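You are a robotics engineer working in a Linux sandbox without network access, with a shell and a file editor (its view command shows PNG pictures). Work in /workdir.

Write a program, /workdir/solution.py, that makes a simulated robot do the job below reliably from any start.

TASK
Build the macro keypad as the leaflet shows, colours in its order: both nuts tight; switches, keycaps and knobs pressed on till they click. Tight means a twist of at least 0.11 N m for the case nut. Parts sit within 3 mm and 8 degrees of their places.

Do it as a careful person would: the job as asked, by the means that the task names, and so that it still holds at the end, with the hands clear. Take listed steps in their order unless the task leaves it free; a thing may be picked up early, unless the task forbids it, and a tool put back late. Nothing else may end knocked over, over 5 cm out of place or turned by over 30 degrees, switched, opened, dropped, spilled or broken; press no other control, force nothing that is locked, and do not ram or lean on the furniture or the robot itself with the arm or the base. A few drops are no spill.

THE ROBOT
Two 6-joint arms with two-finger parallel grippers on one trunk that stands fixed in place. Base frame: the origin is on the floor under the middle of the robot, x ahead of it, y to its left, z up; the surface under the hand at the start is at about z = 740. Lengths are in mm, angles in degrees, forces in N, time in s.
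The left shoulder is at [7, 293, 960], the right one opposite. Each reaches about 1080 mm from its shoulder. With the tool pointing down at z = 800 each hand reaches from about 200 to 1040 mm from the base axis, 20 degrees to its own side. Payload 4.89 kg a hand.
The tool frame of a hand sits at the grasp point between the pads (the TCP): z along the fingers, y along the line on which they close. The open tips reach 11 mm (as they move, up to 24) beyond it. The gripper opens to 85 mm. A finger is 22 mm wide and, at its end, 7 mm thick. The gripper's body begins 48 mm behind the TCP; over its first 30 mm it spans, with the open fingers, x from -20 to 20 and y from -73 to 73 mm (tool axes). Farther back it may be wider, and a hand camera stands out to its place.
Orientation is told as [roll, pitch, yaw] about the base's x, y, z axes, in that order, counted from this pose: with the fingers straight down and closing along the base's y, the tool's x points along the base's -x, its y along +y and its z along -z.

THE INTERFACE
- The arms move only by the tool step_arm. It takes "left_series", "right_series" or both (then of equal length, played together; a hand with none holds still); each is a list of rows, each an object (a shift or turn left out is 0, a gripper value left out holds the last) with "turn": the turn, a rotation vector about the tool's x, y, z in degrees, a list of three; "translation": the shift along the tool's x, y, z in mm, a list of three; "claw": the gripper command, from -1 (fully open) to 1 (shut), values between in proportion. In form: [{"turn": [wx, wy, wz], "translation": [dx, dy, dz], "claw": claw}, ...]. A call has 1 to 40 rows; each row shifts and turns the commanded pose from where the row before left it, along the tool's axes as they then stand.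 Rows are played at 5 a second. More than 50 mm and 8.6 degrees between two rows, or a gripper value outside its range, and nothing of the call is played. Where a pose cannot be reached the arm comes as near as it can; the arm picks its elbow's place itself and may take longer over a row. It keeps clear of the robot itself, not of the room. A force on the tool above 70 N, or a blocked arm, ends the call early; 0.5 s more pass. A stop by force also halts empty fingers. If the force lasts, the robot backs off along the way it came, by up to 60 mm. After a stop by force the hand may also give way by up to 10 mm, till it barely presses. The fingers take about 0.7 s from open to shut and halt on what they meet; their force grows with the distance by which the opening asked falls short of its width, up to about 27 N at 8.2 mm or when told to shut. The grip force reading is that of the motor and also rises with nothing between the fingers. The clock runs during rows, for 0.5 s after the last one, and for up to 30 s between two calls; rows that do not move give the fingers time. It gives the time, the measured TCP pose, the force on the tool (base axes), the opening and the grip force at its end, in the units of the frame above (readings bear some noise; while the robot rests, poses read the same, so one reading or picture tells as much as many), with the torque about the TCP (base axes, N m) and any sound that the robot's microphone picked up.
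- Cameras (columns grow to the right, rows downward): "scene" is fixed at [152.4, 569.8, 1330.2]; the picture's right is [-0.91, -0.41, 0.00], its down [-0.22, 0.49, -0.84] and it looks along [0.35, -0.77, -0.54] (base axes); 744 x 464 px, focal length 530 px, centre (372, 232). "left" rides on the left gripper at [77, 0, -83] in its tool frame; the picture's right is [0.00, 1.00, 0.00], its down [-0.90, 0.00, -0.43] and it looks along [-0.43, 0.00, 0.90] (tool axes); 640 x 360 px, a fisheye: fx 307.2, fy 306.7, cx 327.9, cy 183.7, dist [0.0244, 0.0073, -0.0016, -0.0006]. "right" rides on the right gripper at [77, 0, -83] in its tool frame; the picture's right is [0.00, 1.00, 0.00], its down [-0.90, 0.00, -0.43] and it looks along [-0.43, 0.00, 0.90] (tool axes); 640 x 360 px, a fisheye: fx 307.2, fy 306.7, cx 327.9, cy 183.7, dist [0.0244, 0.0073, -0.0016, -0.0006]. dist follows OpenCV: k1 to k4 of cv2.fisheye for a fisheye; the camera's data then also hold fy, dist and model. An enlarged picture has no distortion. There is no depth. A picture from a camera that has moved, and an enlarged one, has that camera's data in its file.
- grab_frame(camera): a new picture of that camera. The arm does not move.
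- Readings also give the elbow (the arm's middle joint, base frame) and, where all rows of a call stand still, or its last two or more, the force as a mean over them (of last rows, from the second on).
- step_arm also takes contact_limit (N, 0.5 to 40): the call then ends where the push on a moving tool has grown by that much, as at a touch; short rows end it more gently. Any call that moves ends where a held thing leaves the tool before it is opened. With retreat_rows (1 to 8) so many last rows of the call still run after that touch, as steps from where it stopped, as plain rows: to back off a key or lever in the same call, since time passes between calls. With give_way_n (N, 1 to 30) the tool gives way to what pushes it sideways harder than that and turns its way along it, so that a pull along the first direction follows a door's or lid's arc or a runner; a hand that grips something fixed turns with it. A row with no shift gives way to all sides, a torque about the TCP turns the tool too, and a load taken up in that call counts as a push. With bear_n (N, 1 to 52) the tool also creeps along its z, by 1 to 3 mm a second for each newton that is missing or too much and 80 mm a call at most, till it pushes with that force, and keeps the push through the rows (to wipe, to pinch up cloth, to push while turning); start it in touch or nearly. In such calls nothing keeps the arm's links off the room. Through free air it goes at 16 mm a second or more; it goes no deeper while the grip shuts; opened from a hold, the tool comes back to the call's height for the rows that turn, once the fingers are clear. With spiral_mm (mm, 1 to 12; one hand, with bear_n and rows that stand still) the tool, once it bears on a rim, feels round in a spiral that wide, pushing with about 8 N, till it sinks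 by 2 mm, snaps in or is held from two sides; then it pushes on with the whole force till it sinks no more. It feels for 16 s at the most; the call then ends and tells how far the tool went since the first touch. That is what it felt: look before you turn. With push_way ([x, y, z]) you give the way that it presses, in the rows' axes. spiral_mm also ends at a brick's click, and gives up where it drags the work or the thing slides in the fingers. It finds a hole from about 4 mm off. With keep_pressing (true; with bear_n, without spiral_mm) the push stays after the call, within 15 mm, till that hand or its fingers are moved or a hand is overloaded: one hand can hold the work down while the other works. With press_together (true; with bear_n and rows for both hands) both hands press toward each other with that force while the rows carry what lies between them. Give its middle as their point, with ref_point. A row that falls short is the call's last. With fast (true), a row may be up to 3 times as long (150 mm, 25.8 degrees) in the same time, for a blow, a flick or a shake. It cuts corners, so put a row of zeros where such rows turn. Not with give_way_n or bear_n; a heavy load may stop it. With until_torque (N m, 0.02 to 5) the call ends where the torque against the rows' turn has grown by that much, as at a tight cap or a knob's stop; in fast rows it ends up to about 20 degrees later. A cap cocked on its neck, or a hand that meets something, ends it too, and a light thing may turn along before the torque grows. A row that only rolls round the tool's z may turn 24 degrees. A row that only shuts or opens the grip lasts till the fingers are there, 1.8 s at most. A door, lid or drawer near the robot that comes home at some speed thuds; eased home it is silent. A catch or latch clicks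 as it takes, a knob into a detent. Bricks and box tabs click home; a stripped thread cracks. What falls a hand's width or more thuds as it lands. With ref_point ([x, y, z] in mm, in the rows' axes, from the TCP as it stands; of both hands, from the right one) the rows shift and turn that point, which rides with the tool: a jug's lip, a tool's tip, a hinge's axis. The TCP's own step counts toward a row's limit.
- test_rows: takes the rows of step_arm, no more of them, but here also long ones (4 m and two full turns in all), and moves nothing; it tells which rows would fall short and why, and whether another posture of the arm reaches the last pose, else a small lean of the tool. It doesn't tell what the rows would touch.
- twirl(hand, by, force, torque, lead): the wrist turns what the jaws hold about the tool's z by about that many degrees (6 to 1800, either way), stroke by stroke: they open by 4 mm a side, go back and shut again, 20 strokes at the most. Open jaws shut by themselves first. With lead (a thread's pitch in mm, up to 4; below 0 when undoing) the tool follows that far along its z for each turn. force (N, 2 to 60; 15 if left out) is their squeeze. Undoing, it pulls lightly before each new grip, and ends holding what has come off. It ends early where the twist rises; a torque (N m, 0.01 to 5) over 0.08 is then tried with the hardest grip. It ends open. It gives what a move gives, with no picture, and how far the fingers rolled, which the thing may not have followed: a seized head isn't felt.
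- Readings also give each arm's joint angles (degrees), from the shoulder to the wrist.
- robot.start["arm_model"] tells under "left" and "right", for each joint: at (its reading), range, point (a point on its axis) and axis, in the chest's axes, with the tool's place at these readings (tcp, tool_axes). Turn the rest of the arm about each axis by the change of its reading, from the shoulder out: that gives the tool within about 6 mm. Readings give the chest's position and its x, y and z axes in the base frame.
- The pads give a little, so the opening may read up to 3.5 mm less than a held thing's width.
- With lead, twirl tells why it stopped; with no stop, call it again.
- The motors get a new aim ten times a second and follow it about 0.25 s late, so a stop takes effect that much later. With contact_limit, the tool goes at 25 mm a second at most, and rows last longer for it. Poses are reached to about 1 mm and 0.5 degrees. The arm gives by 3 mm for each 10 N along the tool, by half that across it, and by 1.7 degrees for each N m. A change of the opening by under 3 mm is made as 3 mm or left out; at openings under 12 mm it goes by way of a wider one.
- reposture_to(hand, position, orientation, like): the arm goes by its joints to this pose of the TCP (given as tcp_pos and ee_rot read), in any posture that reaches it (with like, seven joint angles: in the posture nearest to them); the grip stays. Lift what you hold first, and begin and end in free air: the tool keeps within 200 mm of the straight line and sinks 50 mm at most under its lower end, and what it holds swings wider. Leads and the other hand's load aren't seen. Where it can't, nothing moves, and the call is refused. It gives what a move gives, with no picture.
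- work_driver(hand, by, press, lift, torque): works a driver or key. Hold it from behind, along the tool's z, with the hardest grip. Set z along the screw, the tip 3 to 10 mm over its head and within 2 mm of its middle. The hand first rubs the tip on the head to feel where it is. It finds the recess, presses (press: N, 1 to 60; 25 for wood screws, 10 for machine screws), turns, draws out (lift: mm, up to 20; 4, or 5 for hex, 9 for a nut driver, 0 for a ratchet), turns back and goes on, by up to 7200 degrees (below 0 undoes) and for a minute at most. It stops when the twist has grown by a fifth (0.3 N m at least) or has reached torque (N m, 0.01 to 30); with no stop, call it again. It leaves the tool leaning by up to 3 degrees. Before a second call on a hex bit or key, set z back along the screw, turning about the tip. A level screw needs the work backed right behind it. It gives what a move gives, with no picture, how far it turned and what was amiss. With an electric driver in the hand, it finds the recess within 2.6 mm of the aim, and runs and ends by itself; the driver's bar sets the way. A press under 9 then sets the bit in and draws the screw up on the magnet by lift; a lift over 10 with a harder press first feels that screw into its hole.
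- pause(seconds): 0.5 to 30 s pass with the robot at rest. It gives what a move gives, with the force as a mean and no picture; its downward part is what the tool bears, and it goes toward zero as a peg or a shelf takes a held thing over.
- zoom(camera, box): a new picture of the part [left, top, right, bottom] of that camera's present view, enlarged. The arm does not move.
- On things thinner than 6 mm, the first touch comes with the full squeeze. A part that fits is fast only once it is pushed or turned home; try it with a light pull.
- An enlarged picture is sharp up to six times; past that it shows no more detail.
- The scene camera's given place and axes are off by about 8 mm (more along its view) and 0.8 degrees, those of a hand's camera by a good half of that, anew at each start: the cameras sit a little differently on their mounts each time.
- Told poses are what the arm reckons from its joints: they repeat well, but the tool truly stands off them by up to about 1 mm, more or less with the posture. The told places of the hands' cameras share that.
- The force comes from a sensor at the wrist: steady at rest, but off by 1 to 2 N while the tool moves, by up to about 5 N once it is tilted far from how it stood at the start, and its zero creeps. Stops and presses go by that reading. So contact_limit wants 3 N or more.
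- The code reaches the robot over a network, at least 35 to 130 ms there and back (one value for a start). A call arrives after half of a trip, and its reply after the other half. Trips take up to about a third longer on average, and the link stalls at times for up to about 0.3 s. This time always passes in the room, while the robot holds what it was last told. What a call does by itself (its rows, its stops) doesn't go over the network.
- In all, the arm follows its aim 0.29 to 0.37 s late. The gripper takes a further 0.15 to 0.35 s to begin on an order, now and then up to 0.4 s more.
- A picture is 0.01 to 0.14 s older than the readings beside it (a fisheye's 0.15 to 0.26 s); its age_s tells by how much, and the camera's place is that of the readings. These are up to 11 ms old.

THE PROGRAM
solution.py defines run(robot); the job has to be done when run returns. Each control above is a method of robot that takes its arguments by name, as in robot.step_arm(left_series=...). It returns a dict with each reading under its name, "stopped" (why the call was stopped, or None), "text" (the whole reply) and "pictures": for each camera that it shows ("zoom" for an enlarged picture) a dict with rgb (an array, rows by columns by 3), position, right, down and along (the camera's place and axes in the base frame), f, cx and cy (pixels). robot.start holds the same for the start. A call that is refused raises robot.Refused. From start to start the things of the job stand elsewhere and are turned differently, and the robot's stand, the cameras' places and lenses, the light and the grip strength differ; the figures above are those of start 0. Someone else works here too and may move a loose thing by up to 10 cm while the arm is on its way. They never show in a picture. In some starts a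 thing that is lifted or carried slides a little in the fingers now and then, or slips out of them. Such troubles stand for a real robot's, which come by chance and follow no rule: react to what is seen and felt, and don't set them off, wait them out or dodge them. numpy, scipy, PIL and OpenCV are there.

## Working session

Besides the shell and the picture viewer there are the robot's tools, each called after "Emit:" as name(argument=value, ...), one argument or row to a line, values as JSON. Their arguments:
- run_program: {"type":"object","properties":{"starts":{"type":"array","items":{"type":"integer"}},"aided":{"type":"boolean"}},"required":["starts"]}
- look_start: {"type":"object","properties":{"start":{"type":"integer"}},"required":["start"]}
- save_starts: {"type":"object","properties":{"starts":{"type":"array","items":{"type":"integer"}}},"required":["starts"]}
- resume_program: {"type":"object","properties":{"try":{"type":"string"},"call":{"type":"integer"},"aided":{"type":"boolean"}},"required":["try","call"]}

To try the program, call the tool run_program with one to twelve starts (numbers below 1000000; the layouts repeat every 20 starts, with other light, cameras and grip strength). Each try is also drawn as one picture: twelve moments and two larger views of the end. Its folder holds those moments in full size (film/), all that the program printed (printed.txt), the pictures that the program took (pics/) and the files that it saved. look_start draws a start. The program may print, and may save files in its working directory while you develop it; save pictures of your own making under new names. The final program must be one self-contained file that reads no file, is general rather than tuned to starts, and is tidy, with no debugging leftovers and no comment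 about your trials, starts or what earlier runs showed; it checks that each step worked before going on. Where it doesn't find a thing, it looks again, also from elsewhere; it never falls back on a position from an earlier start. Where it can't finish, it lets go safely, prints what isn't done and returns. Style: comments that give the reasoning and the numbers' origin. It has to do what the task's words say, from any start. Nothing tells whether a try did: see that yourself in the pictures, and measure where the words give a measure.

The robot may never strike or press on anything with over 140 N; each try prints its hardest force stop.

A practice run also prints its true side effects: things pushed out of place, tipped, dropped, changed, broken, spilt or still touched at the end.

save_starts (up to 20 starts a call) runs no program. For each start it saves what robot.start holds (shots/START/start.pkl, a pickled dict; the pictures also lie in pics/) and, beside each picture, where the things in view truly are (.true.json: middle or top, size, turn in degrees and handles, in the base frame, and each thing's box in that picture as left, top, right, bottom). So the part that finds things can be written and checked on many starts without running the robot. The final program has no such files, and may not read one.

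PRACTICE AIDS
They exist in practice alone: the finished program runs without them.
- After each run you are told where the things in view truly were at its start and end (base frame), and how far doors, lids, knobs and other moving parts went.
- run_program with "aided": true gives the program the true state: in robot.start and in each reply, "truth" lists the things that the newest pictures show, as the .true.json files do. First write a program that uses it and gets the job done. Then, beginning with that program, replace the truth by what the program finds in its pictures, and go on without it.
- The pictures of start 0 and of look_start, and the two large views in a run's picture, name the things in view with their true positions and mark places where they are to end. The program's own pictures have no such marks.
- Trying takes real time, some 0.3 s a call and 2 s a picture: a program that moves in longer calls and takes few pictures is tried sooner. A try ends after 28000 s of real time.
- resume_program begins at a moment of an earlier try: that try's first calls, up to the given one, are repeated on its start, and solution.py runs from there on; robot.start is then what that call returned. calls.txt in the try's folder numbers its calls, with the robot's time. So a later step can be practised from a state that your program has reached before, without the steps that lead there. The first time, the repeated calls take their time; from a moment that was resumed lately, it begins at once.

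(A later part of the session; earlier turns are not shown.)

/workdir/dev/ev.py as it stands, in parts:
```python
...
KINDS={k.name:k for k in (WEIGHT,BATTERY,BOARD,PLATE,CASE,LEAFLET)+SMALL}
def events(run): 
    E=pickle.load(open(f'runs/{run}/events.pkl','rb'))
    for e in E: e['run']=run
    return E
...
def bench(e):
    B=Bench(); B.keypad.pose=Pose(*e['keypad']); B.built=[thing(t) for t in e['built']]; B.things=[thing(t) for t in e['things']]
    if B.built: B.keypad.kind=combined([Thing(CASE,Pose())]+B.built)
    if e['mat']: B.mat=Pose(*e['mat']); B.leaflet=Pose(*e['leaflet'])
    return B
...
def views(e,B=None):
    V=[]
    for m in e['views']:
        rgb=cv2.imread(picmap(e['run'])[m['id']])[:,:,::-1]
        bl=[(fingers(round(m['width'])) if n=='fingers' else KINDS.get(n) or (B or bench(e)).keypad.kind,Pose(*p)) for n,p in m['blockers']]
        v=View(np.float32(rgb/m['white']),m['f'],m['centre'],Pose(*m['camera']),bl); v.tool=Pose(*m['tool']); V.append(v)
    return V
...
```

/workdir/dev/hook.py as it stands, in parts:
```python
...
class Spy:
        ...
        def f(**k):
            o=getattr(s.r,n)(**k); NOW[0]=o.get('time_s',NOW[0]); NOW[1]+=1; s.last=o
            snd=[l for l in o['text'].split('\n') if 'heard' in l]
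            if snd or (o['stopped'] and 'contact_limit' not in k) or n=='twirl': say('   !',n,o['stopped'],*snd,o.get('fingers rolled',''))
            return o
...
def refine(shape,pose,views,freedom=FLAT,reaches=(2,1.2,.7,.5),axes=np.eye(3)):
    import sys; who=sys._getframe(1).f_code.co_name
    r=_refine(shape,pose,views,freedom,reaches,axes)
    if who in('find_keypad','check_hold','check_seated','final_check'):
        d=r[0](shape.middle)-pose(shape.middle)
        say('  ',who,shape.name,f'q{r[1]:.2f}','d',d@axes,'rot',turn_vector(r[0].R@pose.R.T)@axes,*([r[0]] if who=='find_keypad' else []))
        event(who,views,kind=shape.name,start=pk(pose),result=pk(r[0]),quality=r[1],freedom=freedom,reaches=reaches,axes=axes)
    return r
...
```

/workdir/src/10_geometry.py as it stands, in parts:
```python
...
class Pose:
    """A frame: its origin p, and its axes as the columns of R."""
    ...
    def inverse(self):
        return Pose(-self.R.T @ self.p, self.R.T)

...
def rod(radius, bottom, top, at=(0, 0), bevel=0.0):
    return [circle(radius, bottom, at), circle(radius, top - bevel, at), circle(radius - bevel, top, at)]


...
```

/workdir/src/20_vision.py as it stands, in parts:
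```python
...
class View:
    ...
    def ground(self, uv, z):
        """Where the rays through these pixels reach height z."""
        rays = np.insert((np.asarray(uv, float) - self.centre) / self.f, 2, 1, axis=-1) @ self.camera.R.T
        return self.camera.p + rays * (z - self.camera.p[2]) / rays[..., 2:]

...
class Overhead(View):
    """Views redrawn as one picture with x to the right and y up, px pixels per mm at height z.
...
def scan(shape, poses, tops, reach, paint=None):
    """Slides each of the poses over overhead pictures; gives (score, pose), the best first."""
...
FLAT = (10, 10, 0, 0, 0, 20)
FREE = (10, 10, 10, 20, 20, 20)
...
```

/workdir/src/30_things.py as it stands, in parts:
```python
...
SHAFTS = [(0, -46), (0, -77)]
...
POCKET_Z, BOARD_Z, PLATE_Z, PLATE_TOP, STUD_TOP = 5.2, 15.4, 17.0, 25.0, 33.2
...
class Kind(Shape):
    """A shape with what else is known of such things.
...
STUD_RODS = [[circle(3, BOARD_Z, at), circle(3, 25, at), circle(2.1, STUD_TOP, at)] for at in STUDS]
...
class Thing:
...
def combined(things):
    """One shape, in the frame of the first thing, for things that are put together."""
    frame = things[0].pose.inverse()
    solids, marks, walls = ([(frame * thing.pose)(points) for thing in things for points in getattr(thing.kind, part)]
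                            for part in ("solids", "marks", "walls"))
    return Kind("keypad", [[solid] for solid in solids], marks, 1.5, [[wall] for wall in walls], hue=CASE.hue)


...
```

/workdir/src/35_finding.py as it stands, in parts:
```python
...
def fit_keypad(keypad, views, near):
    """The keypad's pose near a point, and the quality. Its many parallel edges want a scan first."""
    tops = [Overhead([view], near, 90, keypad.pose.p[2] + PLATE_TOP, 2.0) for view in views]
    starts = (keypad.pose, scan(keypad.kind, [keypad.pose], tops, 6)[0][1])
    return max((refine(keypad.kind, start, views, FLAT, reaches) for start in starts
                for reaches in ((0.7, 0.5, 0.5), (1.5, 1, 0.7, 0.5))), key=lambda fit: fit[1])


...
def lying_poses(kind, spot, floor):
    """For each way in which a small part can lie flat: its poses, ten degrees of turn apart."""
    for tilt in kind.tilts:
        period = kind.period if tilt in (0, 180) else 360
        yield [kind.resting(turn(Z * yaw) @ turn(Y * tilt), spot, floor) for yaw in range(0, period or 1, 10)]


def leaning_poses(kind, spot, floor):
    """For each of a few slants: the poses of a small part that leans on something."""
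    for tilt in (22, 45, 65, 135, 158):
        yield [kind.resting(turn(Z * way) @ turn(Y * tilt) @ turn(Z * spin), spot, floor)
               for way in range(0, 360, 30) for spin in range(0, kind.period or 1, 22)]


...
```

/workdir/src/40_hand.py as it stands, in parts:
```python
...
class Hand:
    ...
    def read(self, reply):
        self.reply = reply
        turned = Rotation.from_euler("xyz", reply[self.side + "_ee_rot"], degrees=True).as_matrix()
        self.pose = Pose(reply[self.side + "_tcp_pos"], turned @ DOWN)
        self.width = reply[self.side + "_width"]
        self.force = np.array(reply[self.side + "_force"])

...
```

```bash
cd /workdir; cat src/70*.py; cat dev/build.py dev/hook.py dev/ev.py dev/sub.py; ls dev
```

```text
# ---------------------------------------------------------------------------------------------
# The job.
# ---------------------------------------------------------------------------------------------

ATTEMPTS = 6  # for each part
NUT_TORQUE = 0.16  # N m: half as much again as the 0.11 asked for, for the sensor's error
CLICK_FORCE = 25  # N
# A part that sticks on its rim is tried again at these shifts, about as large as its play.
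SEARCH = [(0, 0)] + [turn(Z * way)[:2, 0] * r for r in (0.9, 1.8) for way in range(0, 360, 60)]


def steps(colours):
    """The leaflet's steps: each part's name, and its seat in the case's frame."""
    return ([(name, (*at, POCKET_Z)) for name, at in POCKETS.items()]
            + [("board", (0, 0, BOARD_Z)), ("plate", (0, 0, PLATE_Z))]
            + [("nut", (*at, PLATE_TOP)) for at in STUDS]
            + [("switch", (*at, PLATE_Z)) for at in KEYS]
            + [(f"{colour} cap", (*at, PLATE_Z + 14.5)) for colour, at in zip(colours, KEYS)]
            + [("knob", (*at, PLATE_Z + 9.3)) for at in SHAFTS])


class Builder(Handler):
    def build(self):
        self.get_ready()
        self.survey()
        for name, place in steps(CAP_HUES)[len(self.bench.built):]:
            for attempt in range(1, ATTEMPTS + 1):
                try:
                    self.put_in(self.take(name, Pose(place)), Pose(place))
                    break
                except Trouble as trouble:
                    print(f"{name}, attempt {attempt}: {trouble}")
                    if attempt == ATTEMPTS:
                        raise
                    self.empty_hands()
                    self.survey(attempt)

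    def take(self, name, seat):
        """Picks up a part in a hold fit for its seat; first uncovers it or sets it right if need be."""
        bench = self.bench
        for _ in range(6):
            found = [thing for thing in bench.things if str(thing) == name]
            if not found:
                board = [thing for thing in bench.things if thing.kind is BOARD and thing.pose.p[2] > MAT_Z + 4]
                if not board:
                    raise Trouble(f"no {name} is to be seen")
                self.move_aside(board[0])  # it lies on something, which may be this part
                self.survey()
                continue
            thing, (grasp, _) = min(((thing, self.plan_direct(thing, seat)) for thing in found), key=lambda pair: pair[1][1])
            if bench.lying_on(thing):
                self.move_aside(bench.lying_on(thing)[0])
                continue
            self.approach(thing, grasp or self.plan_look(thing))
            grasp = self.plan_direct(thing, seat)[0]
            if grasp:
                self.pick(thing, grasp)
                return grasp
            if not bench.lying_on(thing):
                self.relay(thing)
        raise Trouble(f"the {name} couldn't be brought into a good hold")

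    def find_keypad(self, views):
        """Case and mat are loose, so the keypad is measured anew for each part."""
        keypad = self.bench.keypad
        pose, quality = refine(keypad.kind, keypad.pose, views, FLAT, (3, 2, 1.2, 0.7, 0.5))
        if quality < 0.2:
            raise Trouble("the keypad isn't where it was")
        keypad.pose = pose

    def check_hold(self, hand):
        """Measures how the part sits in the fingers now."""
        kind, expected = hand.thing.kind, hand.pose * hand.hold
        views = self.views_of(hand, kind, expected)
        for view in views:
            view.blockers.pop()  # the part itself
        # One view hardly shows the depth of a small part, so it is only trusted for a small slide.
        small = kind in SMALL
        freedom = (0.7, 0.5, 0.5, 1, 3, 1) if small else (3, 1, 3, 3, 5, 3)
        pose, quality = refine(kind, expected, views, freedom, (3, 2, 1.2, 0.7, 0.5), hand.pose.R)
        shift = pose(kind.middle) - expected(kind.middle)
        tilt = angle(pose.R[:, 2], expected.R[:, 2])
        if quality < 0.2 or np.linalg.norm(shift) > (1.5 if small else 6) or tilt > (5 if small else 8):
            raise Trouble(f"the {hand.thing} has slid in the fingers")
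        hand.hold = hand.pose.inverse() * (expected.shifted(shift) if small else pose)

    def put_in(self, grasp, seat):
        bench, hand, thing = self.bench, grasp.hand, grasp.hand.thing
        kind, fitting = thing.kind, FITTINGS[thing.kind]
        seat = self.plan_seat(kind, grasp, seat)[0]
        if seat is None:
            raise Trouble(f"there is no room to bring the {thing} to its seat")

        def tool(height, shift=(0, 0)):
            return bench.keypad.pose * seat.shifted([*shift, height]) * hand.hold.inverse()

        hover = tool(fitting.rim + 35)
        if kind not in SMALL:  # a large part would hide the case; it waits on the side away from the camera
            hover = hover.shifted(bench.keypad.pose.R[:, 0] * (60 if hover.R[0, 0] < 0.5 else -60))
        self.travel(hand, hover)
        self.find_keypad(self.views_of(hand, kind, bench.keypad.pose * seat, 150))
        self.check_hold(hand)
        if kind not in SMALL:
            hand.move(tool(fitting.rim + 35))
        for shift in SEARCH:
            hand.move(tool(fitting.rim + 4, shift), step=20)
            lowest = fitting.stop - 1.5 * (kind in SMALL)
            height = lowest + hand.feel_to(tool(lowest, shift), 2)
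            if height < fitting.stop + min(1.5, (fitting.rim - fitting.stop) / 2):
                break
            hand.move(hand.aim.back(fitting.rim + 4 - height))
        else:
            raise Trouble(f"the {thing} doesn't go in")
        if kind is NUT:
            fast = self.tighten(hand)
        else:
            fast = kind not in SMALL or hand.heard_click() or hand.press(CLICK_FORCE)
            hand.let_go(3.5)
        hand.move(hand.aim.back(HOVER), step=20)
        self.check_seated(hand, thing, seat, fast)

    def tighten(self, hand):
        """Screws the nut down its stud (6 turns of 1 mm); tells whether the twist rose as asked."""
        hand.thing = None
        for _ in range(5):  # a call lasts a minute at most, which is about two and a half turns
            reply = self.robot.twirl(hand=hand.side, by=1800, force=15, torque=NUT_TORQUE, lead=1)
            hand.read(reply)
            hand.aim = hand.pose
            if "rose" in (reply["stopped"] or ""):
                return True
        return False

    def check_seated(self, hand, thing, seat, fast):
        """Looks at the part that was let go. It counts as built in only if it lies at its seat."""
        bench, kind = self.bench, thing.kind
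        views = self.views_of(hand, kind, bench.keypad.pose * seat, 110 if kind.radius < 100 else None)
        if kind.radius < 100:
            for view in views:
                view.blockers.append((kind, bench.keypad.pose * seat))
            self.find_keypad(views)
            for view in views:
                view.blockers.pop()
        for view in views:
            view.blockers.append((bench.keypad.kind, bench.keypad.pose))
        expected = bench.keypad.pose * seat
        thing.pose, quality = refine(kind, expected, views, (0.5, 0.5, 3, 2, 2, 2), (3, 2, 1.2, 0.7, 0.5))
        off = np.linalg.norm(thing.middle - expected(kind.middle))
        if quality < 0.15 or off > 2 or not fast:
            raise Trouble(f"the {thing} isn't home")
        bench.build_in(thing, seat)

    def empty_hands(self):
        """Backs out of any touch, and sets down what is held."""
        for hand in self.hands:
            try:
                if hand.aim.p[2] < TRAVEL_Z - 20:
                    hand.move(hand.aim.back(25), step=15)
                if hand.thing:
                    hand.set_width(0)
                    grasp = Grasp(hand, hand.hold.inverse(), hand.width)
                    self.set_down(hand, self.plan_setting_down(hand.thing, grasp, hand.pose.p))
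            except Trouble as trouble:
                print(trouble)


def run(robot):
    builder = Builder(robot)
    try:
        builder.build()
    except Trouble as trouble:
        left = [name for name, _ in steps(CAP_HUES)[len(builder.bench.built):]]
        print(f"Stopped because {trouble}. Not built in: {', '.join(left)}.")
        builder.empty_hands()
    for hand in builder.hands:
        builder.park(hand)
"""build.py [final | resume RUN CALL]"""
import glob,sys,pickle,base64,os
os.chdir('/workdir')
s=(open('dev/doc.py').read() if os.path.exists('dev/doc.py') else '')+open('dev/head.py').read()+'\n\n'+'\n\n\n'.join(open(f).read().strip() for f in sorted(glob.glob('src/[1-9]*.py')))+'\n'
if sys.argv[1:2]!=['final']:
    h=open('dev/hook.py').read()
    if sys.argv[1:2]==['resume']:
        c=int(sys.argv[3]); st=pickle.load(open(f'runs/{sys.argv[2]}/state{c:04d}.pkl','rb'))
        def pl(x): return x.tolist() if hasattr(x,'tolist') else {k:pl(v) for k,v in x.items()} if isinstance(x,dict) else [pl(v) for v in x] if isinstance(x,(list,tuple)) else x
        h=h.replace('RESUME=None',f'RESUME=({c},{base64.b64encode(pickle.dumps(pl(st)))!r})')
    s+=h
open('solution.py','w').write(s); compile(s,'solution.py','exec'); print(len(s.split('\n')),'lines')


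# ======== development hook (not part of the final program) ========
import pickle, time, traceback
np.set_printoptions(suppress=True,precision=2,linewidth=200)
Pose.__repr__=lambda s:f'{s.p.round(1)} y{s.yaw:.1f} t{s.tilt:.1f}'
EV=[]; NOW=[0.,0]; LOGF=open('log.txt','w'); NV=[0]
def say(*a): print(f'{NOW[0]:6.0f} c{NOW[1]}',*a,file=LOGF,flush=True)
class Spy:
    def __init__(s,r): s.r=r; s.start=r.start; s.Refused=r.Refused
    def __getattr__(s,n):
        def f(**k):
            o=getattr(s.r,n)(**k); NOW[0]=o.get('time_s',NOW[0]); NOW[1]+=1; s.last=o
            snd=[l for l in o['text'].split('\n') if 'heard' in l]
            if snd or (o['stopped'] and 'contact_limit' not in k) or n=='twirl': say('   !',n,o['stopped'],*snd,o.get('fingers rolled',''))
            return o
        return f
def wrap_(cls,name,after=None,before=None):
    f=getattr(cls,name)
    def g(s,*a,**k):
        b=before(s,*a,**k) if before else None
        r=f(s,*a,**k)
        if after: after(s,r,b,*a,**k)
        return r
    setattr(cls,name,g)
def _z(s,v,b,*a):
    v.id=NOW[1]; v.meta=dict(id=NOW[1],f=v.f,centre=v.centre,camera=(v.camera.p,v.camera.R),side=s.side,width=s.width,tool=(s.pose.p,s.pose.R),hand=s)
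wrap_(Hand,'zoom',_z)
def pk(p): return (p.p,p.R)
def tk(t): return (t.kind.name,t.colour,pk(t.pose))
def vk(v):
    m=dict(v.meta); m['white']=m.pop('hand').white; m['blockers']=[(getattr(s,'name','fingers'),pk(p)) for s,p in v.blockers]; return m
B_=[None]
def event(tag,views,**k):
    b=B_[0].bench
    EV.append(dict(tag=tag,views=[vk(v) for v in views],built=[tk(t) for t in b.built],things=[tk(t) for t in b.things],keypad=pk(b.keypad.pose),mat=b.mat and pk(b.mat),leaflet=b.leaflet and pk(b.leaflet),**k))
    pickle.dump(EV,open('events.pkl','wb'))
_refine=refine; _fs=fit_small; _fl=fit_large
def refine(shape,pose,views,freedom=FLAT,reaches=(2,1.2,.7,.5),axes=np.eye(3)):
    import sys; who=sys._getframe(1).f_code.co_name
    r=_refine(shape,pose,views,freedom,reaches,axes)
    if who in('find_keypad','check_hold','check_seated','final_check'):
        d=r[0](shape.middle)-pose(shape.middle)
        say('  ',who,shape.name,f'q{r[1]:.2f}','d',d@axes,'rot',turn_vector(r[0].R@pose.R.T)@axes,*([r[0]] if who=='find_keypad' else []))
        event(who,views,kind=shape.name,start=pk(pose),result=pk(r[0]),quality=r[1],freedom=freedom,reaches=reaches,axes=axes)
    return r
def fit_small(kind,views,spot,floors,closely=False):
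    t=time.time(); r=_fs(kind,views,spot,floors,closely)
    if closely:
        say('   fit',kind.name,r[0],f's{r[1]:.2f}','d',r[0](kind.middle)-spot,f'{time.time()-t:.1f}s'); event('fit_small',views,kind=kind.name,spot=spot,floors=floors,result=pk(r[0]),quality=r[1])
    return r
def fit_large(kind,pose,views,floors):
    r=_fl(kind,pose,views,floors); say('   fit',kind.name,r[0],f'q{r[1]:.2f}','d',r[0].p-pose.p); event('fit_large',views,kind=kind.name,start=pk(pose),floors=floors,result=pk(r[0]),quality=r[1]); return r
def _rb(s,views,middle): event('survey',views,middle=middle)
def _ra(s,r,b,views,middle):
    import collections
    say('survey',s.keypad.pose,dict(collections.Counter(str(t).split()[0][:3] for t in s.things)))
    im=(255*np.clip(s.map.rgb/255.,0,1)**.8).astype(np.uint8); im[np.abs(s.clutter)<1.1]=(255,0,255)
    for t in s.things+[s.keypad,Thing(MAT,s.mat),Thing(LEAFLET,s.leaflet)]:
        for u in s.map.project(t.kind.edges(t.pose,s.map)[0]): cv2.circle(im,tuple(np.round(np.clip(u,-9999,9999)).astype(int)),0,(0,255,255),-1)
        if t.kind in SMALL: cv2.putText(im,f'{str(t)[:3]}{t.pose.tilt:.0f}',tuple(int(a) for a in s.map.project(t.middle)+[12,0]),0,.5,(255,255,0))
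    cv2.imwrite(f'map{NOW[1]:04d}.jpg',im[:,:,::-1])
wrap_(Bench,'read',_ra,_rb)
wrap_(Hand,'calibrate',lambda s,r,b:say('calibrate',s.side,round(r,2),(MOUNT.inverse()*s.mount).p,s.white))
wrap_(Hand,'feel_to',lambda s,r,b,goal,step:say('   feel left',round(r,1),'F',s.force,'off',s.pose.inverse()(goal.p)[:2],'stop' if s.reply['stopped'] else ''))
wrap_(Hand,'press',lambda s,r,b,f:say('   press',r,'sank',round(b-s.pose.p[2],1),'F',s.force),lambda s,f:s.pose.p[2])
wrap_(Handler,'pick',lambda s,r,b,t,g:say('   picked w',g.hand.width),lambda s,t,g:say('  pick',t,g.hand.side,t.pose*g.tool*Pose(R=DOWN),'w',round(g.width,1),'gap',g.gap,'risk',round(s.risk(g.hand,t.pose*g.tool,g.width+2*g.gap),1)))
wrap_(Handler,'set_down',None,lambda s,h,t:say('  set down',h.thing,t*h.hold,'tool',t*Pose(R=DOWN)))
def _state(s):
    b=s.bench
    return dict(built=[tk(t) for t in b.built],keypad=pk(b.keypad.pose),hands=[(pk(h.mount),h.white) for h in s.hands])
wrap_(Builder,'take',None,lambda s,n,seat:(say('TAKE',n),pickle.dump(_state(s),open(f'state{NOW[1]:04d}.pkl','wb'))))
_ti=Trouble.__init__
def _t(s,*a): say('TROUBLE',*a); _ti(s,*a)
Trouble.__init__=_t
_bi=Builder.__init__
def _b(s,r): _bi(s,r); B_[0]=s
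Builder.__init__=_b
ATTEMPTS=3
RESUME=None
if RESUME:
    import base64; ST=pickle.loads(base64.b64decode(RESUME[1])); NOW[1]=RESUME[0]
    KINDS={k.name:k for k in (WEIGHT,BATTERY,BOARD,PLATE)+SMALL}
    def _gr(s):
        for h,(m,w) in zip(s.hands,ST['hands']): h.mount,h.white=Pose(*m),np.array(w)
        s.bench.keypad.pose=Pose(*ST['keypad'])
        for n,c,p in ST['built']: s.bench.build_in(Thing(KINDS[n],None,c),Pose(*p))
    Builder.get_ready=_gr
_run=run
def run(robot):
    t=time.time(); robot.start.setdefault('chest position',[0,0,960])
    try: _run(Spy(robot))
    finally: say('END built',len(B_[0].bench.built),'real',round(time.time()-t)); print('built',len(B_[0].bench.built),'sim',NOW[0])
exec(open('/workdir/dev/lib.py').read())
KINDS={k.name:k for k in (WEIGHT,BATTERY,BOARD,PLATE,CASE,LEAFLET)+SMALL}
def events(run): 
    E=pickle.load(open(f'runs/{run}/events.pkl','rb'))
    for e in E: e['run']=run
    return E
def thing(t): return Thing(KINDS[t[0]],Pose(*t[2]),t[1])
def bench(e):
    B=Bench(); B.keypad.pose=Pose(*e['keypad']); B.built=[thing(t) for t in e['built']]; B.things=[thing(t) for t in e['things']]
    if B.built: B.keypad.kind=combined([Thing(CASE,Pose())]+B.built)
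    if e['mat']: B.mat=Pose(*e['mat']); B.leaflet=Pose(*e['leaflet'])
    return B
@functools.lru_cache(None)
def picmap(run):
    ids=[int(l.split()[0]) for l in open(f'runs/{run}/calls.txt') if l.split()[-1]=='zoom']
    fs=sorted(glob.glob(f'runs/{run}/pics/*_zoom.png'),key=lambda f:int(f.split('/')[-1].split('_')[0]))
    return dict(zip(ids[::-1],fs[::-1]))
def views(e,B=None):
    V=[]
    for m in e['views']:
        rgb=cv2.imread(picmap(e['run'])[m['id']])[:,:,::-1]
        bl=[(fingers(round(m['width'])) if n=='fingers' else KINDS.get(n) or (B or bench(e)).keypad.kind,Pose(*p)) for n,p in m['blockers']]
        v=View(np.float32(rgb/m['white']),m['f'],m['centre'],Pose(*m['camera']),bl); v.tool=Pose(*m['tool']); V.append(v)
    return V
def shape_of(e): return KINDS.get(e['kind']) or bench(e).keypad.kind
def overlay(v,sh,pose,size=400,text='',start=None):
    im=u8(v.rgb,.7); k=size/640; im=cv2.resize(im,(size,size),interpolation=cv2.INTER_AREA)
    for p,col in ((start,(255,0,255)),(pose,(0,255,255))):
        if p is None: continue
        P=sh.edges(p,v)[0]
        for u in (v.project(P[v.shows(P)])+.5)*k-.5: cv2.circle(im,tuple(np.round(u).astype(int)),0,col,-1)
    return label(im,text)
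def show(E,size=400,cols=4,start=False):
    T=[]
    for e in E:
        for v in views(e): T.append(overlay(v,shape_of(e),Pose(*e['result']),size,f"{e['run'][4:]} c{e['views'][0]['id']} {e['tag']} {e['quality']:.2f}",Pose(*e['start']) if start and 'start' in e else None))
    grid(T,cols)
if __name__=='__main__' and sys.argv[0].endswith('ev.py'):
    E=[]
    for a in sys.argv[2:]:
        run,ids=a.split(':'); run=run.replace('_','_start') if 'start' not in run else run; lo=[list(map(int,x.split('-'))) for x in ids.split(',')]
        E+=[e for e in events(run) if 'result' in e and any(r[0]<=e['views'][-1]['id']<=r[-1] for r in lo)]
    sz=int(sys.argv[1]); show(E,sz,max(1,1600//sz))
def sub(p,a,b):
    p='/workdir/src/'+[f for f in __import__('os').listdir('/workdir/src') if f.startswith(p)][0] if p[0].isdigit() else p
    s=open(p).read(); assert s.count(a)==1,(p,a,s.count(a)); open(p,'w').write(s.replace(a,b))
def between(p,a,b,new):
    p='/workdir/src/'+[f for f in __import__('os').listdir('/workdir/src') if f.startswith(p)][0] if p[0].isdigit() else p
    s=open(p).read(); assert s.count(a)==1,(p,a,s.count(a)); i=s.index(a); j=s.index(b,i+1) if b else len(s); open(p,'w').write(s[:i]+new+s[j:])
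base.py
base2.py
build.py
cal0.py
cal1.py
core.py
dims.py
ev.py
exp.py
fcal.py
fcal2.py
geo.py
head.py
hook.py
lib.py
mk.sh
models.py
mont.py
sub.py
sv.py
tsurvey.py
vis.py
```

```bash
cd /workdir; cat dev/lib.py dev/head.py dev/tsurvey.py; ls runs; ls runs/021_start9 | head -40; cut -c1-130 runs/021_start9/log.txt | sed -n 1,60p
```

```text
"""exec the program's sources into this namespace + offline helpers"""
import glob,json,pickle,time,sys,os
os.chdir('/workdir')
exec(open('dev/head.py').read())
for _f in sorted(glob.glob('src/[1-9]*.py')): exec(compile(open(_f).read(),_f,'exec'))
np.set_printoptions(suppress=True,precision=2,linewidth=170)
Pose.__repr__=lambda s:f'{s.p.round(1)} y{s.yaw:.1f} t{s.tilt:.1f}'
_G,_X=pickle.load(open('data/fcal.pkl','rb')); _GAUGE=np.array([0,-.15,-.7,-.12,0,0])
CASES=[(560,-100),(560,0),(560,-100),(710,-50),(610,50),(610,50),(560,-50),(660,50),(610,0),(660,-150),(660,0),(710,0),(710,-50),(560,0),(610,-100),(560,0),(710,-150),(560,-150),(710,-100),(560,50)]
def sv(s,n):
    c=json.load(open(f'data/sv{s}/{n:02d}.json')); h=[0,1,0,0,1,1,0,0,1,1,0,1,0,1,0,1][n]; x=_X[2*s+h]+_GAUGE
    U,_,Vt=np.linalg.svd(np.array([c['right'],c['down'],c['along']]).T); R=U@Vt
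    v=View(cv2.imread(f'data/sv{s}/{n:02d}.png')[:,:,::-1].copy(),c['f'],(c['cx']-.5,c['cy']-.5),Pose(np.array(c['position'])+R@x[:3],R@turn(x[3:])))
    if 'MOUNT' in globals():
        tool=Pose(c['position'],R)*MOUNT.inverse(); v.blockers=[(fingers(85),tool)]
    return v
def truth(s):
    T={}
    for f in glob.glob(f'shots/{s}/pics/*.true.json'):
        for t in json.load(open(f))['things']: T[(t['name'],tuple(t['centre']))]=t
    return list(T.values())
def draw(im,v,shape,pose,col=(0,255,255),r=0):
    for u in v.project(shape.edges(pose,v)[0]): cv2.circle(im,tuple(np.round(np.clip(u,-9999,9999)).astype(int)),r,col,-1)
    return im
def u8(im,g=.8): return (255*np.clip(im/255.,0,1)**g).astype(np.uint8)
def grid(T,cols,out='/tmp/m.png',sc=1):
    T=[cv2.resize(t,None,fx=sc,fy=sc,interpolation=cv2.INTER_AREA) if sc!=1 else t for t in T]
    while len(T)%cols: T.append(T[0]*0)
    cv2.imwrite(out,np.vstack([np.hstack(T[k:k+cols]) for k in range(0,len(T),cols)])[:,:,::-1])
def label(im,t,at=(3,12),col=(255,255,0),s=.42): return cv2.putText(im,str(t),tuple(int(a) for a in at),0,s,col)
def svs(s):
    V=[sv(s,n) for n in range(2,10)]
    for h in (0,1):
        Vs=[V[i] for i in ((0,1,4,5),(2,3,6,7))[h]]
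        px=np.vstack([v.rgb[::8,::8].reshape(-1,3) for v in Vs]).astype(float)+2
        g=np.median(px/px.mean(1,keepdims=True),0)
        for v in Vs: v.rgb=np.float32(v.rgb/g)
    return V
import functools
import itertools
from typing import NamedTuple

import cv2
import numpy as np
from scipy.optimize import least_squares, linear_sum_assignment
from scipy.spatial import ConvexHull
from scipy.spatial.transform import Rotation
exec(open('/workdir/dev/lib.py').read())
import collections
for s in map(int,sys.argv[1:]):
    V=svs(s); c=np.array(CASES[s],float); B=Bench(); t0=time.time()
    B.read(V,np.r_[c+[20,0],0]); T=truth(s); out=[]
    for k,n in ((BOARD,'circuit'),(PLATE,'switch plate'),(WEIGHT,'brass'),(BATTERY,'battery')):
        tr=[t for t in T if t['name'].startswith(n)]; f=[t for t in B.things if t.kind is k]
        out.append(k.name[:2]+':'+('-' if not f else '?' if not tr else f"{np.linalg.norm(f[0].middle-tr[0]['centre']):.0f}/{wrap(f[0].pose.yaw-90-tr[0]['yaw'],180 if k.radius<100 else 360):.0f}"))
    C=collections.Counter(str(t) for t in B.things if t.kind in SMALL)
    exp=dict(nut=2,switch=6,knob=2,**{k+' cap':1 for k in CAP_HUES})
    print(s,round(time.time()-t0),(B.keypad.pose.p[:2]-c).round(),round(B.keypad.pose.yaw),*out,{k:C[k] for k in exp if C[k]!=exp[k]},flush=True)
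002_start0
003_start0
004_start0
004_start3
007_start9
008_start17
009_start0
009_start1
009_start2
009_start3
009_start4
009_start5
009_start6
009_start7
009_start8
009_start9
010_start10
010_start11
010_start12
010_start13
010_start14
010_start15
010_start16
010_start18
010_start19
011_start3
012_start3
013_start3
014_start3
015_start3
016_start3
017_start3
018_start3
019_start3
020_start3
020_start9
021_start3
021_start9
calls.txt
events.pkl
film
film.png
log.txt
map0032.jpg
map0447.jpg
map0546.jpg
pics
printed.txt
solution.py
state0032.pkl
state0050.pkl
state0084.pkl
state0108.pkl
state0130.pkl
state0148.pkl
state0166.pkl
state0196.pkl
state0213.pkl
state0230.pkl
state0249.pkl
state0266.pkl
state0283.pkl
state0302.pkl
state0332.pkl
state0349.pkl
state0447.pkl
state0546.pkl
    10 c9 calibrate left 0.92 [ 0.44 -0.72 -0.07] [1.08 1.03 0.89]
    15 c14 calibrate right 0.89 [1.79 0.19 4.3 ] [1.1  1.01 0.89]
    26 c32 survey [ 657.9 -147.4  748.2] y0.0 t0.0 {'boa': 1, 'pla': 1, 'bat': 1, 'wei': 1, 'nut': 2, 'kno': 2, 'red': 1, 'whi': 1
    26 c32 TAKE weight
    62 c37    fit weight [ 735.1 -118.8  748.2] y23.2 t0.0 q0.73 d [-0.55  0.1  -0.  ]
    62 c37   pick weight right [ 735.1 -118.8  773.7] y23.2 t0.0 w 56 gap 4 risk 3.0
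    66 c39    feel left 0.6 F [-0.2  0.3  1. ] off [-0.28 -0.04] 
    70 c41    picked w 56.0
    71 c43    find_keypad case q0.76 d [ 0.2   0.98 -0.  ] rot [-0.    0.   -0.06] [ 658.1 -146.5  748.2] y-0.0 t0.0
    71 c44    check_hold weight q0.88 d [-0.7  -0.04  1.03] rot [ 0.21 -0.91 -0.05]
    76 c47    feel left 0.1 F [-0.2 -0.1 -0.6] off [ 0.22 -0.2 ] 
    79 c50    find_keypad case q0.72 d [ 0.21 -0.27  0.  ] rot [ 0. -0.  0.] [ 658.3 -146.7  748.2] y-0.0 t0.0
    79 c50    check_seated weight q0.88 d [-0.35  0.29 -0.63] rot [ 0.1  -0.21 -0.18]
    79 c50 TAKE battery
    83 c56    fit board [793.3  15.4 757.8] y166.6 t0.5 q0.54 d [ 0.82 -0.56 -0.65]
    83 c56   pick board right [803.8  60.4 793. ] y-13.4 t0.5 w 6 gap 4 risk 4.4
    90 c58    feel left 0.6 F [-0.2 -0.6  0.8] off [0.2  0.67] 
    93 c60    picked w 5.6
    93 c60   set down board [488.6 124.5 739.5] y0.0 t0.0 tool [488.4  78.5 775.7] y180.0 t0.0
   103 c63    feel left 0.4 F [-1.3 -0.6  4.4] off [0.28 0.28] 
   119 c71    fit battery [845.7 102.2 748.2] y161.5 t0.0 q0.70 d [ 0.46 -0.59 -0.  ]
   119 c71   pick battery left [845.7 102.2 775.5] y-18.5 t0.0 w 46 gap 4 risk 3.0
   124 c73    feel left -0.3 F [ 0.6 -0.2  0.1] off [0.01 0.6 ] 
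   127 c75    picked w 46.1
   133 c77    find_keypad keypad q0.74 d [ 0.01  0.75 -0.  ] rot [ 0.   -0.    0.18] [ 658.3 -146.   748.2] y0.1 t0.0
   133 c78    check_hold battery q0.85 d [-0.42 -0.03  0.26] rot [-0.03 -0.43 -0.4 ]
   138 c81    feel left 0.5 F [ 0.2 -0.3 -0.2] off [0.03 0.22] 
   140 c84    find_keypad keypad q0.69 d [-0.14  0.05 -0.  ] rot [0.   0.   0.04] [ 658.2 -145.9  748.2] y0.2 t0.0
   140 c84    check_seated battery q0.79 d [ 0.09  0.13 -0.76] rot [ 0.03  0.63 -0.11]
   140 c84 TAKE board
   154 c92    fit board [488.2 125.5 740.2] y0.3 t0.0 q0.63 d [-0.08  0.72 -0.  ]
   154 c92   pick board right [488.5  79.5 775.7] y0.3 t0.0 w 6 gap 4 risk 4.4
   161 c94    feel left 0.3 F [-0.1 -0.4  1. ] off [ 0.53 -0.17] 
   163 c96    picked w 5.6
   167 c99    find_keypad keypad q0.67 d [-0.16 -0.33 -0.  ] rot [-0.  -0.  -0.3] [ 658.  -146.3  748.2] y-0.1 t0.0
   167 c101    check_hold board q0.68 d [-0.84 -0.19  0.51] rot [-0.    1.49 -0.01]
   172 c104    feel left 0.2 F [-0.2  0.4 -0.1] off [0.01 0.13] 
   175 c108    check_seated board q0.75 d [ 0.35 -0.28 -0.21] rot [-0.13  0.61 -0.01]
   175 c108 TAKE plate
   180 c114    fit plate [ 829.3 -146.7  748.2] y-0.1 t0.0 q0.61 d [-0.34  0.35 -0.  ]
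   180 c114   pick plate right [ 829.3 -146.7  774.3] y89.9 t0.0 w 44 gap 4 risk 3.4
   185 c116    feel left 0.2 F [-0.2 -0.3  0.5] off [0.1  0.67] 
   188 c118    picked w 44.0
   190 c121    find_keypad keypad q0.67 d [ 0.12 -0.15  0.  ] rot [-0.    0.   -0.02] [ 658.1 -146.4  748.2] y-0.1 t0.0
   190 c123    check_hold plate q0.75 d [-0.54 -0.07  0.6 ] rot [ 0.34 -0.42 -0.07]
   196 c126    feel left 0.3 F [-0.2 -0.3 -1.4] off [-0.32  0.32] 
   198 c130    check_seated plate q0.76 d [ 0.15  0.32 -1.86] rot [0.61 0.24 0.19]
   198 c130 TAKE nut
   203 c134    fit nut [ 753.2 -318.   748.2] y5.7 t0.0 s1.70 d [-0.28  0.49 -0.  ] 0.5s
   203 c134   pick nut right [ 753.2 -318.   780.6] y35.7 t0.0 w 17.8 gap 4 risk 3.1
   208 c136    feel left -0.2 F [-0.3  0.7  1. ] off [-0.58  0.44] 
   211 c138    picked w 17.3
   214 c140    find_keypad keypad q0.65 d [-0.1  -0.83  0.  ] rot [ 0. -0.  0.] [ 658.  -147.2  748.2] y-0.1 t0.0
   214 c141    check_hold nut q0.84 d [0.17 0.01 0.13] rot [0.02 0.44 0.03]
   218 c143    feel left 1.5 F [-0.8 -0.5  0.9] off [ 0.08 -0.35] stop
   282 c144    ! twirl None 1040.0
   344 c145    ! twirl None 900.0
   380 c146    ! twirl the twist at the wrist rose to the torque asked for 247.0
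   382 c148    find_keypad keypad q0.73 d [-0.14  0.14  0.  ] rot [ 0.   -0.   -0.03] [ 657.9 -147.1  748.2] y-0.2 t0.0
   382 c148    check_seated nut q0.73 d [-0.05  0.27 -0.76] rot [-0.81  0.77  0.02]
```

View /workdir/start0/pics/000_scene.png

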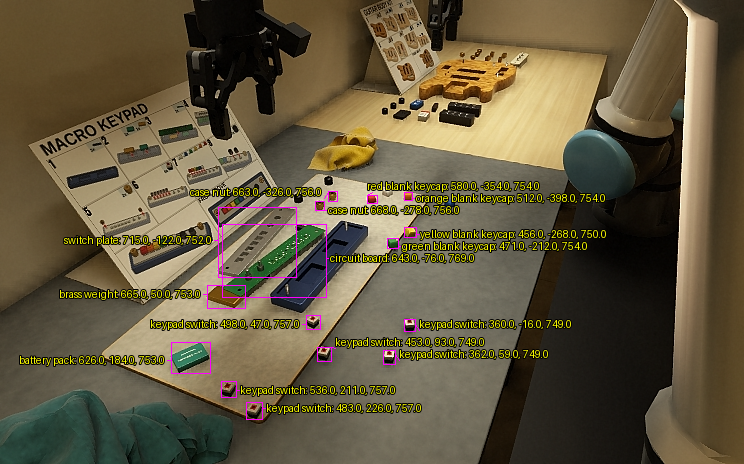

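```bash
cd /workdir; export OMP_NUM_THREADS=1 OPENBLAS_NUM_THREADS=1; cat > /tmp/t1.py <<'E'
exec(open('/workdir/dev/ev.py').read())
PINS=Kind('pins',STUD_RODS+[rod(3,PLATE_TOP,BOARD_Z+20.6,at,.6) for at in SHAFTS])
for run in ('021_start3','021_start9'):
    for e in events(run):
        if e['tag']!='find_keypad' or len(e['built'])<4: continue
        B=bench(e); V=views(e,B); near=V[0].ground(np.array([320,320.]),773)
        face=Thing(combined([Thing(PINS,Pose())]+B.built[3:]),Pose(*e['start']))
        t=time.time(); p,q=fit_keypad(face,V,near); t=time.time()-t
        B.keypad.pose=Pose(*e['start']); p2,q2=fit_keypad(B.keypad,V,near)
        # where the looked-at point of the case frame lands
        loc=Pose(*e['result']).inverse()(near)
        print(run[4:],e['views'][0]['id'],len(B.built),loc[:2].round(),'face',(p(loc)-loc)[:2],round(p.yaw,2),round(q,2),'whole',(p2(loc)-loc)[:2],round(q2,2),f'{t:.1f}s')
E
python /tmp/t1.py
```

```text
start3 158 4 [ 10. 110.] face [707.35 -46.01] 0.11 0.71 whole [707.37 -46.01] 0.61 0.1s
start3 166 4 [ 11. 109.] face [707.98 -45.49] -0.02 0.75 whole [710.01 -45.49] 0.64 0.1s
start3 196 4 [ 11. 110.] face [708.17 -45.87] -0.19 0.71 whole [708.23 -45.87] 0.61 0.1s
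start3 273 4 [ 14. 109.] face [708.36 -46.08] -0.08 0.59 whole [709.16 -46.36] 0.5 0.1s
start9 140 4 [ 14. 110.] face [ 657.97 -147.24] 0.11 0.78 whole [ 658.07 -147.27] 0.68 0.1s
start9 148 4 [ 13. 110.] face [ 657.87 -147.13] 0.12 0.79 whole [ 658.   -147.15] 0.76 0.1s
start9 158 5 [  13. -108.] face [ 658.75 -147.15] 0.26 0.74 whole [ 658.73 -147.16] 0.69 0.1s
start9 166 5 [  13. -107.] face [ 658.31 -147.48] 0.0 0.84 whole [ 658.26 -147.42] 0.79 0.1s
start9 189 6 [ 1. 83.] face [ 657.85 -147.35] -0.12 0.71 whole [ 657.97 -147.35] 0.65 0.1s
start9 196 6 [-0. 82.] face [ 658.44 -147.27] -0.13 0.72 whole [ 658.18 -147.26] 0.64 0.1s
start9 206 7 [-0. 60.] face [ 658.48 -147.15] -0.17 0.69 whole [ 658.54 -147.11] 0.67 0.1s
start9 213 7 [ 0. 59.] face [ 658.47 -147.15] -0.24 0.76 whole [ 658.55 -147.16] 0.72 0.1s
start9 223 8 [ 0. 40.] face [ 658.35 -146.97] -0.12 0.66 whole [ 658.34 -146.97] 0.65 0.1s
start9 230 8 [ 0. 40.] face [ 658.28 -147.39] -0.1 0.75 whole [ 658.25 -147.4 ] 0.68 0.1s
start9 242 9 [ 0. 21.] face [ 658.18 -146.66] -0.17 0.69 whole [ 658.17 -146.66] 0.67 0.1s
start9 249 9 [-0. 21.] face [ 658.29 -146.47] 0.23 0.77 whole [ 658.28 -146.46] 0.75 0.1s
start9 259 10 [0. 2.] face [ 658.23 -146.56] -0.13 0.69 whole [ 658.25 -146.56] 0.67 0.1s
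start9 266 10 [-0.  2.] face [ 658.45 -146.54] 0.16 0.74 whole [ 658.45 -146.54] 0.75 0.1s
start9 276 11 [ -0. -17.] face [ 658.37 -146.48] -0.17 0.67 whole [ 658.35 -146.48] 0.66 0.2s
start9 283 11 [ -0. -18.] face [ 658.46 -146.32] -0.19 0.72 whole [ 658.53 -146.33] 0.73 0.2s
start9 295 12 [ 1. 91.] face [ 658.33 -147.01] -0.03 0.68 whole [ 658.34 -147.02] 0.61 0.2s
start9 302 12 [-0. 90.] face [ 658.68 -147.16] -0.31 0.7 whole [ 658.71 -147.15] 0.64 0.2s
start9 325 13 [-0. 52.] face [ 658.55 -147.36] -0.21 0.6 whole [ 658.58 -147.32] 0.61 0.2s
start9 332 13 [-0. 52.] face [ 658.69 -147.52] -0.26 0.66 whole [ 658.74 -147.51] 0.66 0.2s
start9 342 14 [-1. 32.] face [ 658.8  -147.25] -0.27 0.6 whole [ 658.87 -147.24] 0.61 0.2s
start9 349 14 [ 0. 33.] face [ 658.56 -147.28] -0.21 0.66 whole [ 658.61 -147.27] 0.63 0.2s
```

```bash
cd /workdir; export OMP_NUM_THREADS=1 OPENBLAS_NUM_THREADS=1; cat > /tmp/t2.py <<'E'
exec(open('/workdir/dev/ev.py').read())
def dbg(kind,views,spot,floors):
    tops = [Overhead([view], spot, 30, spot[2], 2.0) for view in views]
    reaches = (1.5, 1, 0.7, 0.5); fits=[]
    for floor in floors:
        for poses in lying_poses(kind, spot, floor):
            score, pose = scan(kind, poses, tops, 7)[0]
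            pose, quality = refine(kind, pose, views, FLAT, reaches)
            fits.append((pose, score, quality,'flat'))
    rough = [scan(kind, poses, tops, 6)[0] for poses in leaning_poses(kind, spot, min(floors))]
    starts = [pose for _, pose in sorted(rough, key=lambda result: -result[0])[:3]]
    for start in starts + [max(fits, key=lambda fit: fit[1]+fit[2])[0]]:
        pose, quality = refine(kind, start, views, FREE, (3, 2) + reaches)
        fits.append((pose, scan(kind, [pose], tops, 0)[0][0], quality,'free'))
    return fits
for run in ('021_start9',):
    for e in events(run):
        if e['tag']!='fit_small': continue
        k=KINDS[e['kind']]; F=dbg(k,views(e),e['spot'],e['floors'])
        F.sort(key=lambda f:-(f[1]+f[2]))
        fl=[f for f in F if f[3]=='flat'][:2]; fr=[f for f in F if f[3]=='free'][:2]
        print(e['views'][-1]['id'],k.name,e['floors'],' | '.join(f"{f[3]} t{f[0].tilt:.0f} z{f[0](k.points)[:,2].min():.1f} {f[1]:.2f}+{f[2]:.2f}" for f in fl+fr))
E
python /tmp/t2.py; python dev/ev.py 400 021_9:170,353,366,306
```

```text
134 nut [748.2] flat t0 z748.2 0.91+0.79 | flat t180 z748.2 0.66+0.58 | free t1 z747.4 0.94+0.84 | free t1 z747.3 0.94+0.84
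152 nut [748.2] flat t0 z748.2 0.91+0.71 | flat t180 z748.2 0.64+0.59 | free t2 z745.3 0.93+0.68 | free t2 z745.3 0.93+0.67
170 switch [748.2] flat t140 z748.2 0.66+0.66 | flat t0 z748.2 0.67+0.63 | free t6 z748.6 0.71+0.77 | free t166 z744.0 0.67+0.72
183 switch [740.2] flat t0 z740.2 0.74+0.81 | flat t140 z740.2 0.72+0.73 | free t1 z741.0 0.74+0.87 | free t3 z739.9 0.73+0.82
200 switch [740.2] flat t0 z740.2 0.70+0.82 | flat t140 z740.2 0.65+0.74 | free t1 z739.3 0.78+0.83 | free t2 z739.1 0.77+0.82
217 switch [740.2] flat t0 z740.2 0.74+0.80 | flat t140 z740.2 0.68+0.72 | free t3 z740.4 0.75+0.83 | free t3 z740.4 0.75+0.82
236 switch [748.2] flat t0 z748.2 0.72+0.78 | flat t140 z748.2 0.71+0.73 | free t2 z746.5 0.76+0.84 | free t2 z746.4 0.74+0.85
253 switch [748.2] flat t0 z748.2 0.75+0.80 | flat t140 z748.2 0.67+0.71 | free t1 z747.4 0.79+0.84 | free t1 z747.2 0.77+0.84
270 switch [748.2, 740.2] flat t0 z748.2 0.70+0.84 | flat t140 z748.2 0.69+0.77 | free t1 z748.0 0.70+0.85 | free t136 z740.6 0.63+0.62
289 cap [748.2] flat t0 z748.2 0.89+0.79 | flat t90 z748.2 0.62+0.60 | free t0 z747.8 0.91+0.81 | free t8 z745.3 0.87+0.80
306 cap [740.2] flat t180 z740.2 0.74+0.61 | flat t0 z740.2 0.67+0.61 | free t29 z740.4 0.85+0.79 | free t157 z734.9 0.74+0.72
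319 cap [740.2] flat t0 z740.2 0.92+0.79 | flat t180 z740.2 0.64+0.59 | free t0 z740.0 0.93+0.80 | free t15 z735.5 0.83+0.74
336 cap [748.2, 740.2] flat t0 z748.2 0.88+0.78 | flat t180 z740.2 0.66+0.69 | free t1 z747.7 0.89+0.79 | free t8 z745.3 0.86+0.78
353 cap [740.2] flat t180 z740.2 0.76+0.67 | flat t108 z740.2 0.57+0.59 | free t178 z738.0 0.91+0.70 | free t177 z737.9 0.91+0.69
366 cap [740.2] flat t180 z740.2 0.90+0.76 | flat t108 z740.2 0.64+0.61 | free t179 z739.4 0.92+0.80 | free t179 z739.4 0.92+0.80
379 cap [740.2] flat t180 z740.2 0.90+0.76 | flat t108 z740.2 0.63+0.54 | free t180 z740.5 0.91+0.78 | free t180 z740.6 0.91+0.78
392 cap [740.2] flat t180 z740.2 0.85+0.65 | flat t108 z740.2 0.62+0.60 | free t179 z739.0 0.92+0.73 | free t179 z739.0 0.92+0.73
405 cap [740.2] flat t180 z740.2 0.85+0.69 | flat t108 z740.2 0.60+0.63 | free t179 z738.8 0.91+0.74 | free t179 z738.9 0.91+0.74
418 cap [740.2] flat t180 z740.2 0.87+0.75 | flat t108 z740.2 0.62+0.60 | free t179 z739.2 0.93+0.81 | free t179 z739.2 0.92+0.81
452 cap [740.2] flat t180 z740.2 0.88+0.82 | flat t108 z740.2 0.63+0.61 | free t179 z739.8 0.90+0.84 | free t179 z739.8 0.90+0.84
465 cap [740.2] flat t180 z740.2 0.89+0.76 | flat t108 z740.2 0.61+0.55 | free t180 z740.3 0.90+0.77 | free t180 z740.3 0.90+0.77
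478 cap [740.2] flat t180 z740.2 0.90+0.72 | flat t108 z740.2 0.64+0.62 | free t179 z739.1 0.92+0.78 | free t179 z739.2 0.91+0.78
491 cap [740.2] flat t180 z740.2 0.90+0.80 | flat t108 z740.2 0.63+0.59 | free t179 z739.7 0.92+0.83 | free t180 z739.8 0.92+0.82
504 cap [740.2] flat t180 z740.2 0.87+0.68 | flat t108 z740.2 0.64+0.62 | free t178 z738.8 0.91+0.77 | free t179 z738.8 0.91+0.77
517 cap [740.2] flat t180 z740.2 0.89+0.76 | flat t108 z740.2 0.64+0.63 | free t179 z739.2 0.93+0.81 | free t179 z739.3 0.92+0.81
551 cap [740.2] flat t180 z740.2 0.90+0.85 | flat t108 z740.2 0.65+0.58 | free t179 z740.6 0.91+0.87 | free t179 z740.6 0.91+0.87
564 cap [740.2] flat t180 z740.2 0.90+0.72 | flat t108 z740.2 0.64+0.61 | free t179 z739.2 0.92+0.78 | free t180 z739.3 0.92+0.78
577 cap [740.2] flat t180 z740.2 0.90+0.81 | flat t108 z740.2 0.60+0.60 | free t179 z739.6 0.92+0.83 | free t179 z739.6 0.91+0.83
590 cap [740.2] flat t180 z740.2 0.87+0.74 | flat t108 z740.2 0.61+0.63 | free t179 z739.1 0.92+0.79 | free t179 z739.0 0.91+0.79
603 cap [740.2] flat t180 z740.2 0.91+0.84 | flat t108 z740.2 0.63+0.56 | free t179 z739.8 0.92+0.85 | free t179 z739.8 0.92+0.85
616 cap [740.2] flat t180 z740.2 0.86+0.73 | flat t108 z740.2 0.62+0.62 | free t179 z739.0 0.92+0.79 | free t179 z738.9 0.91+0.80
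```

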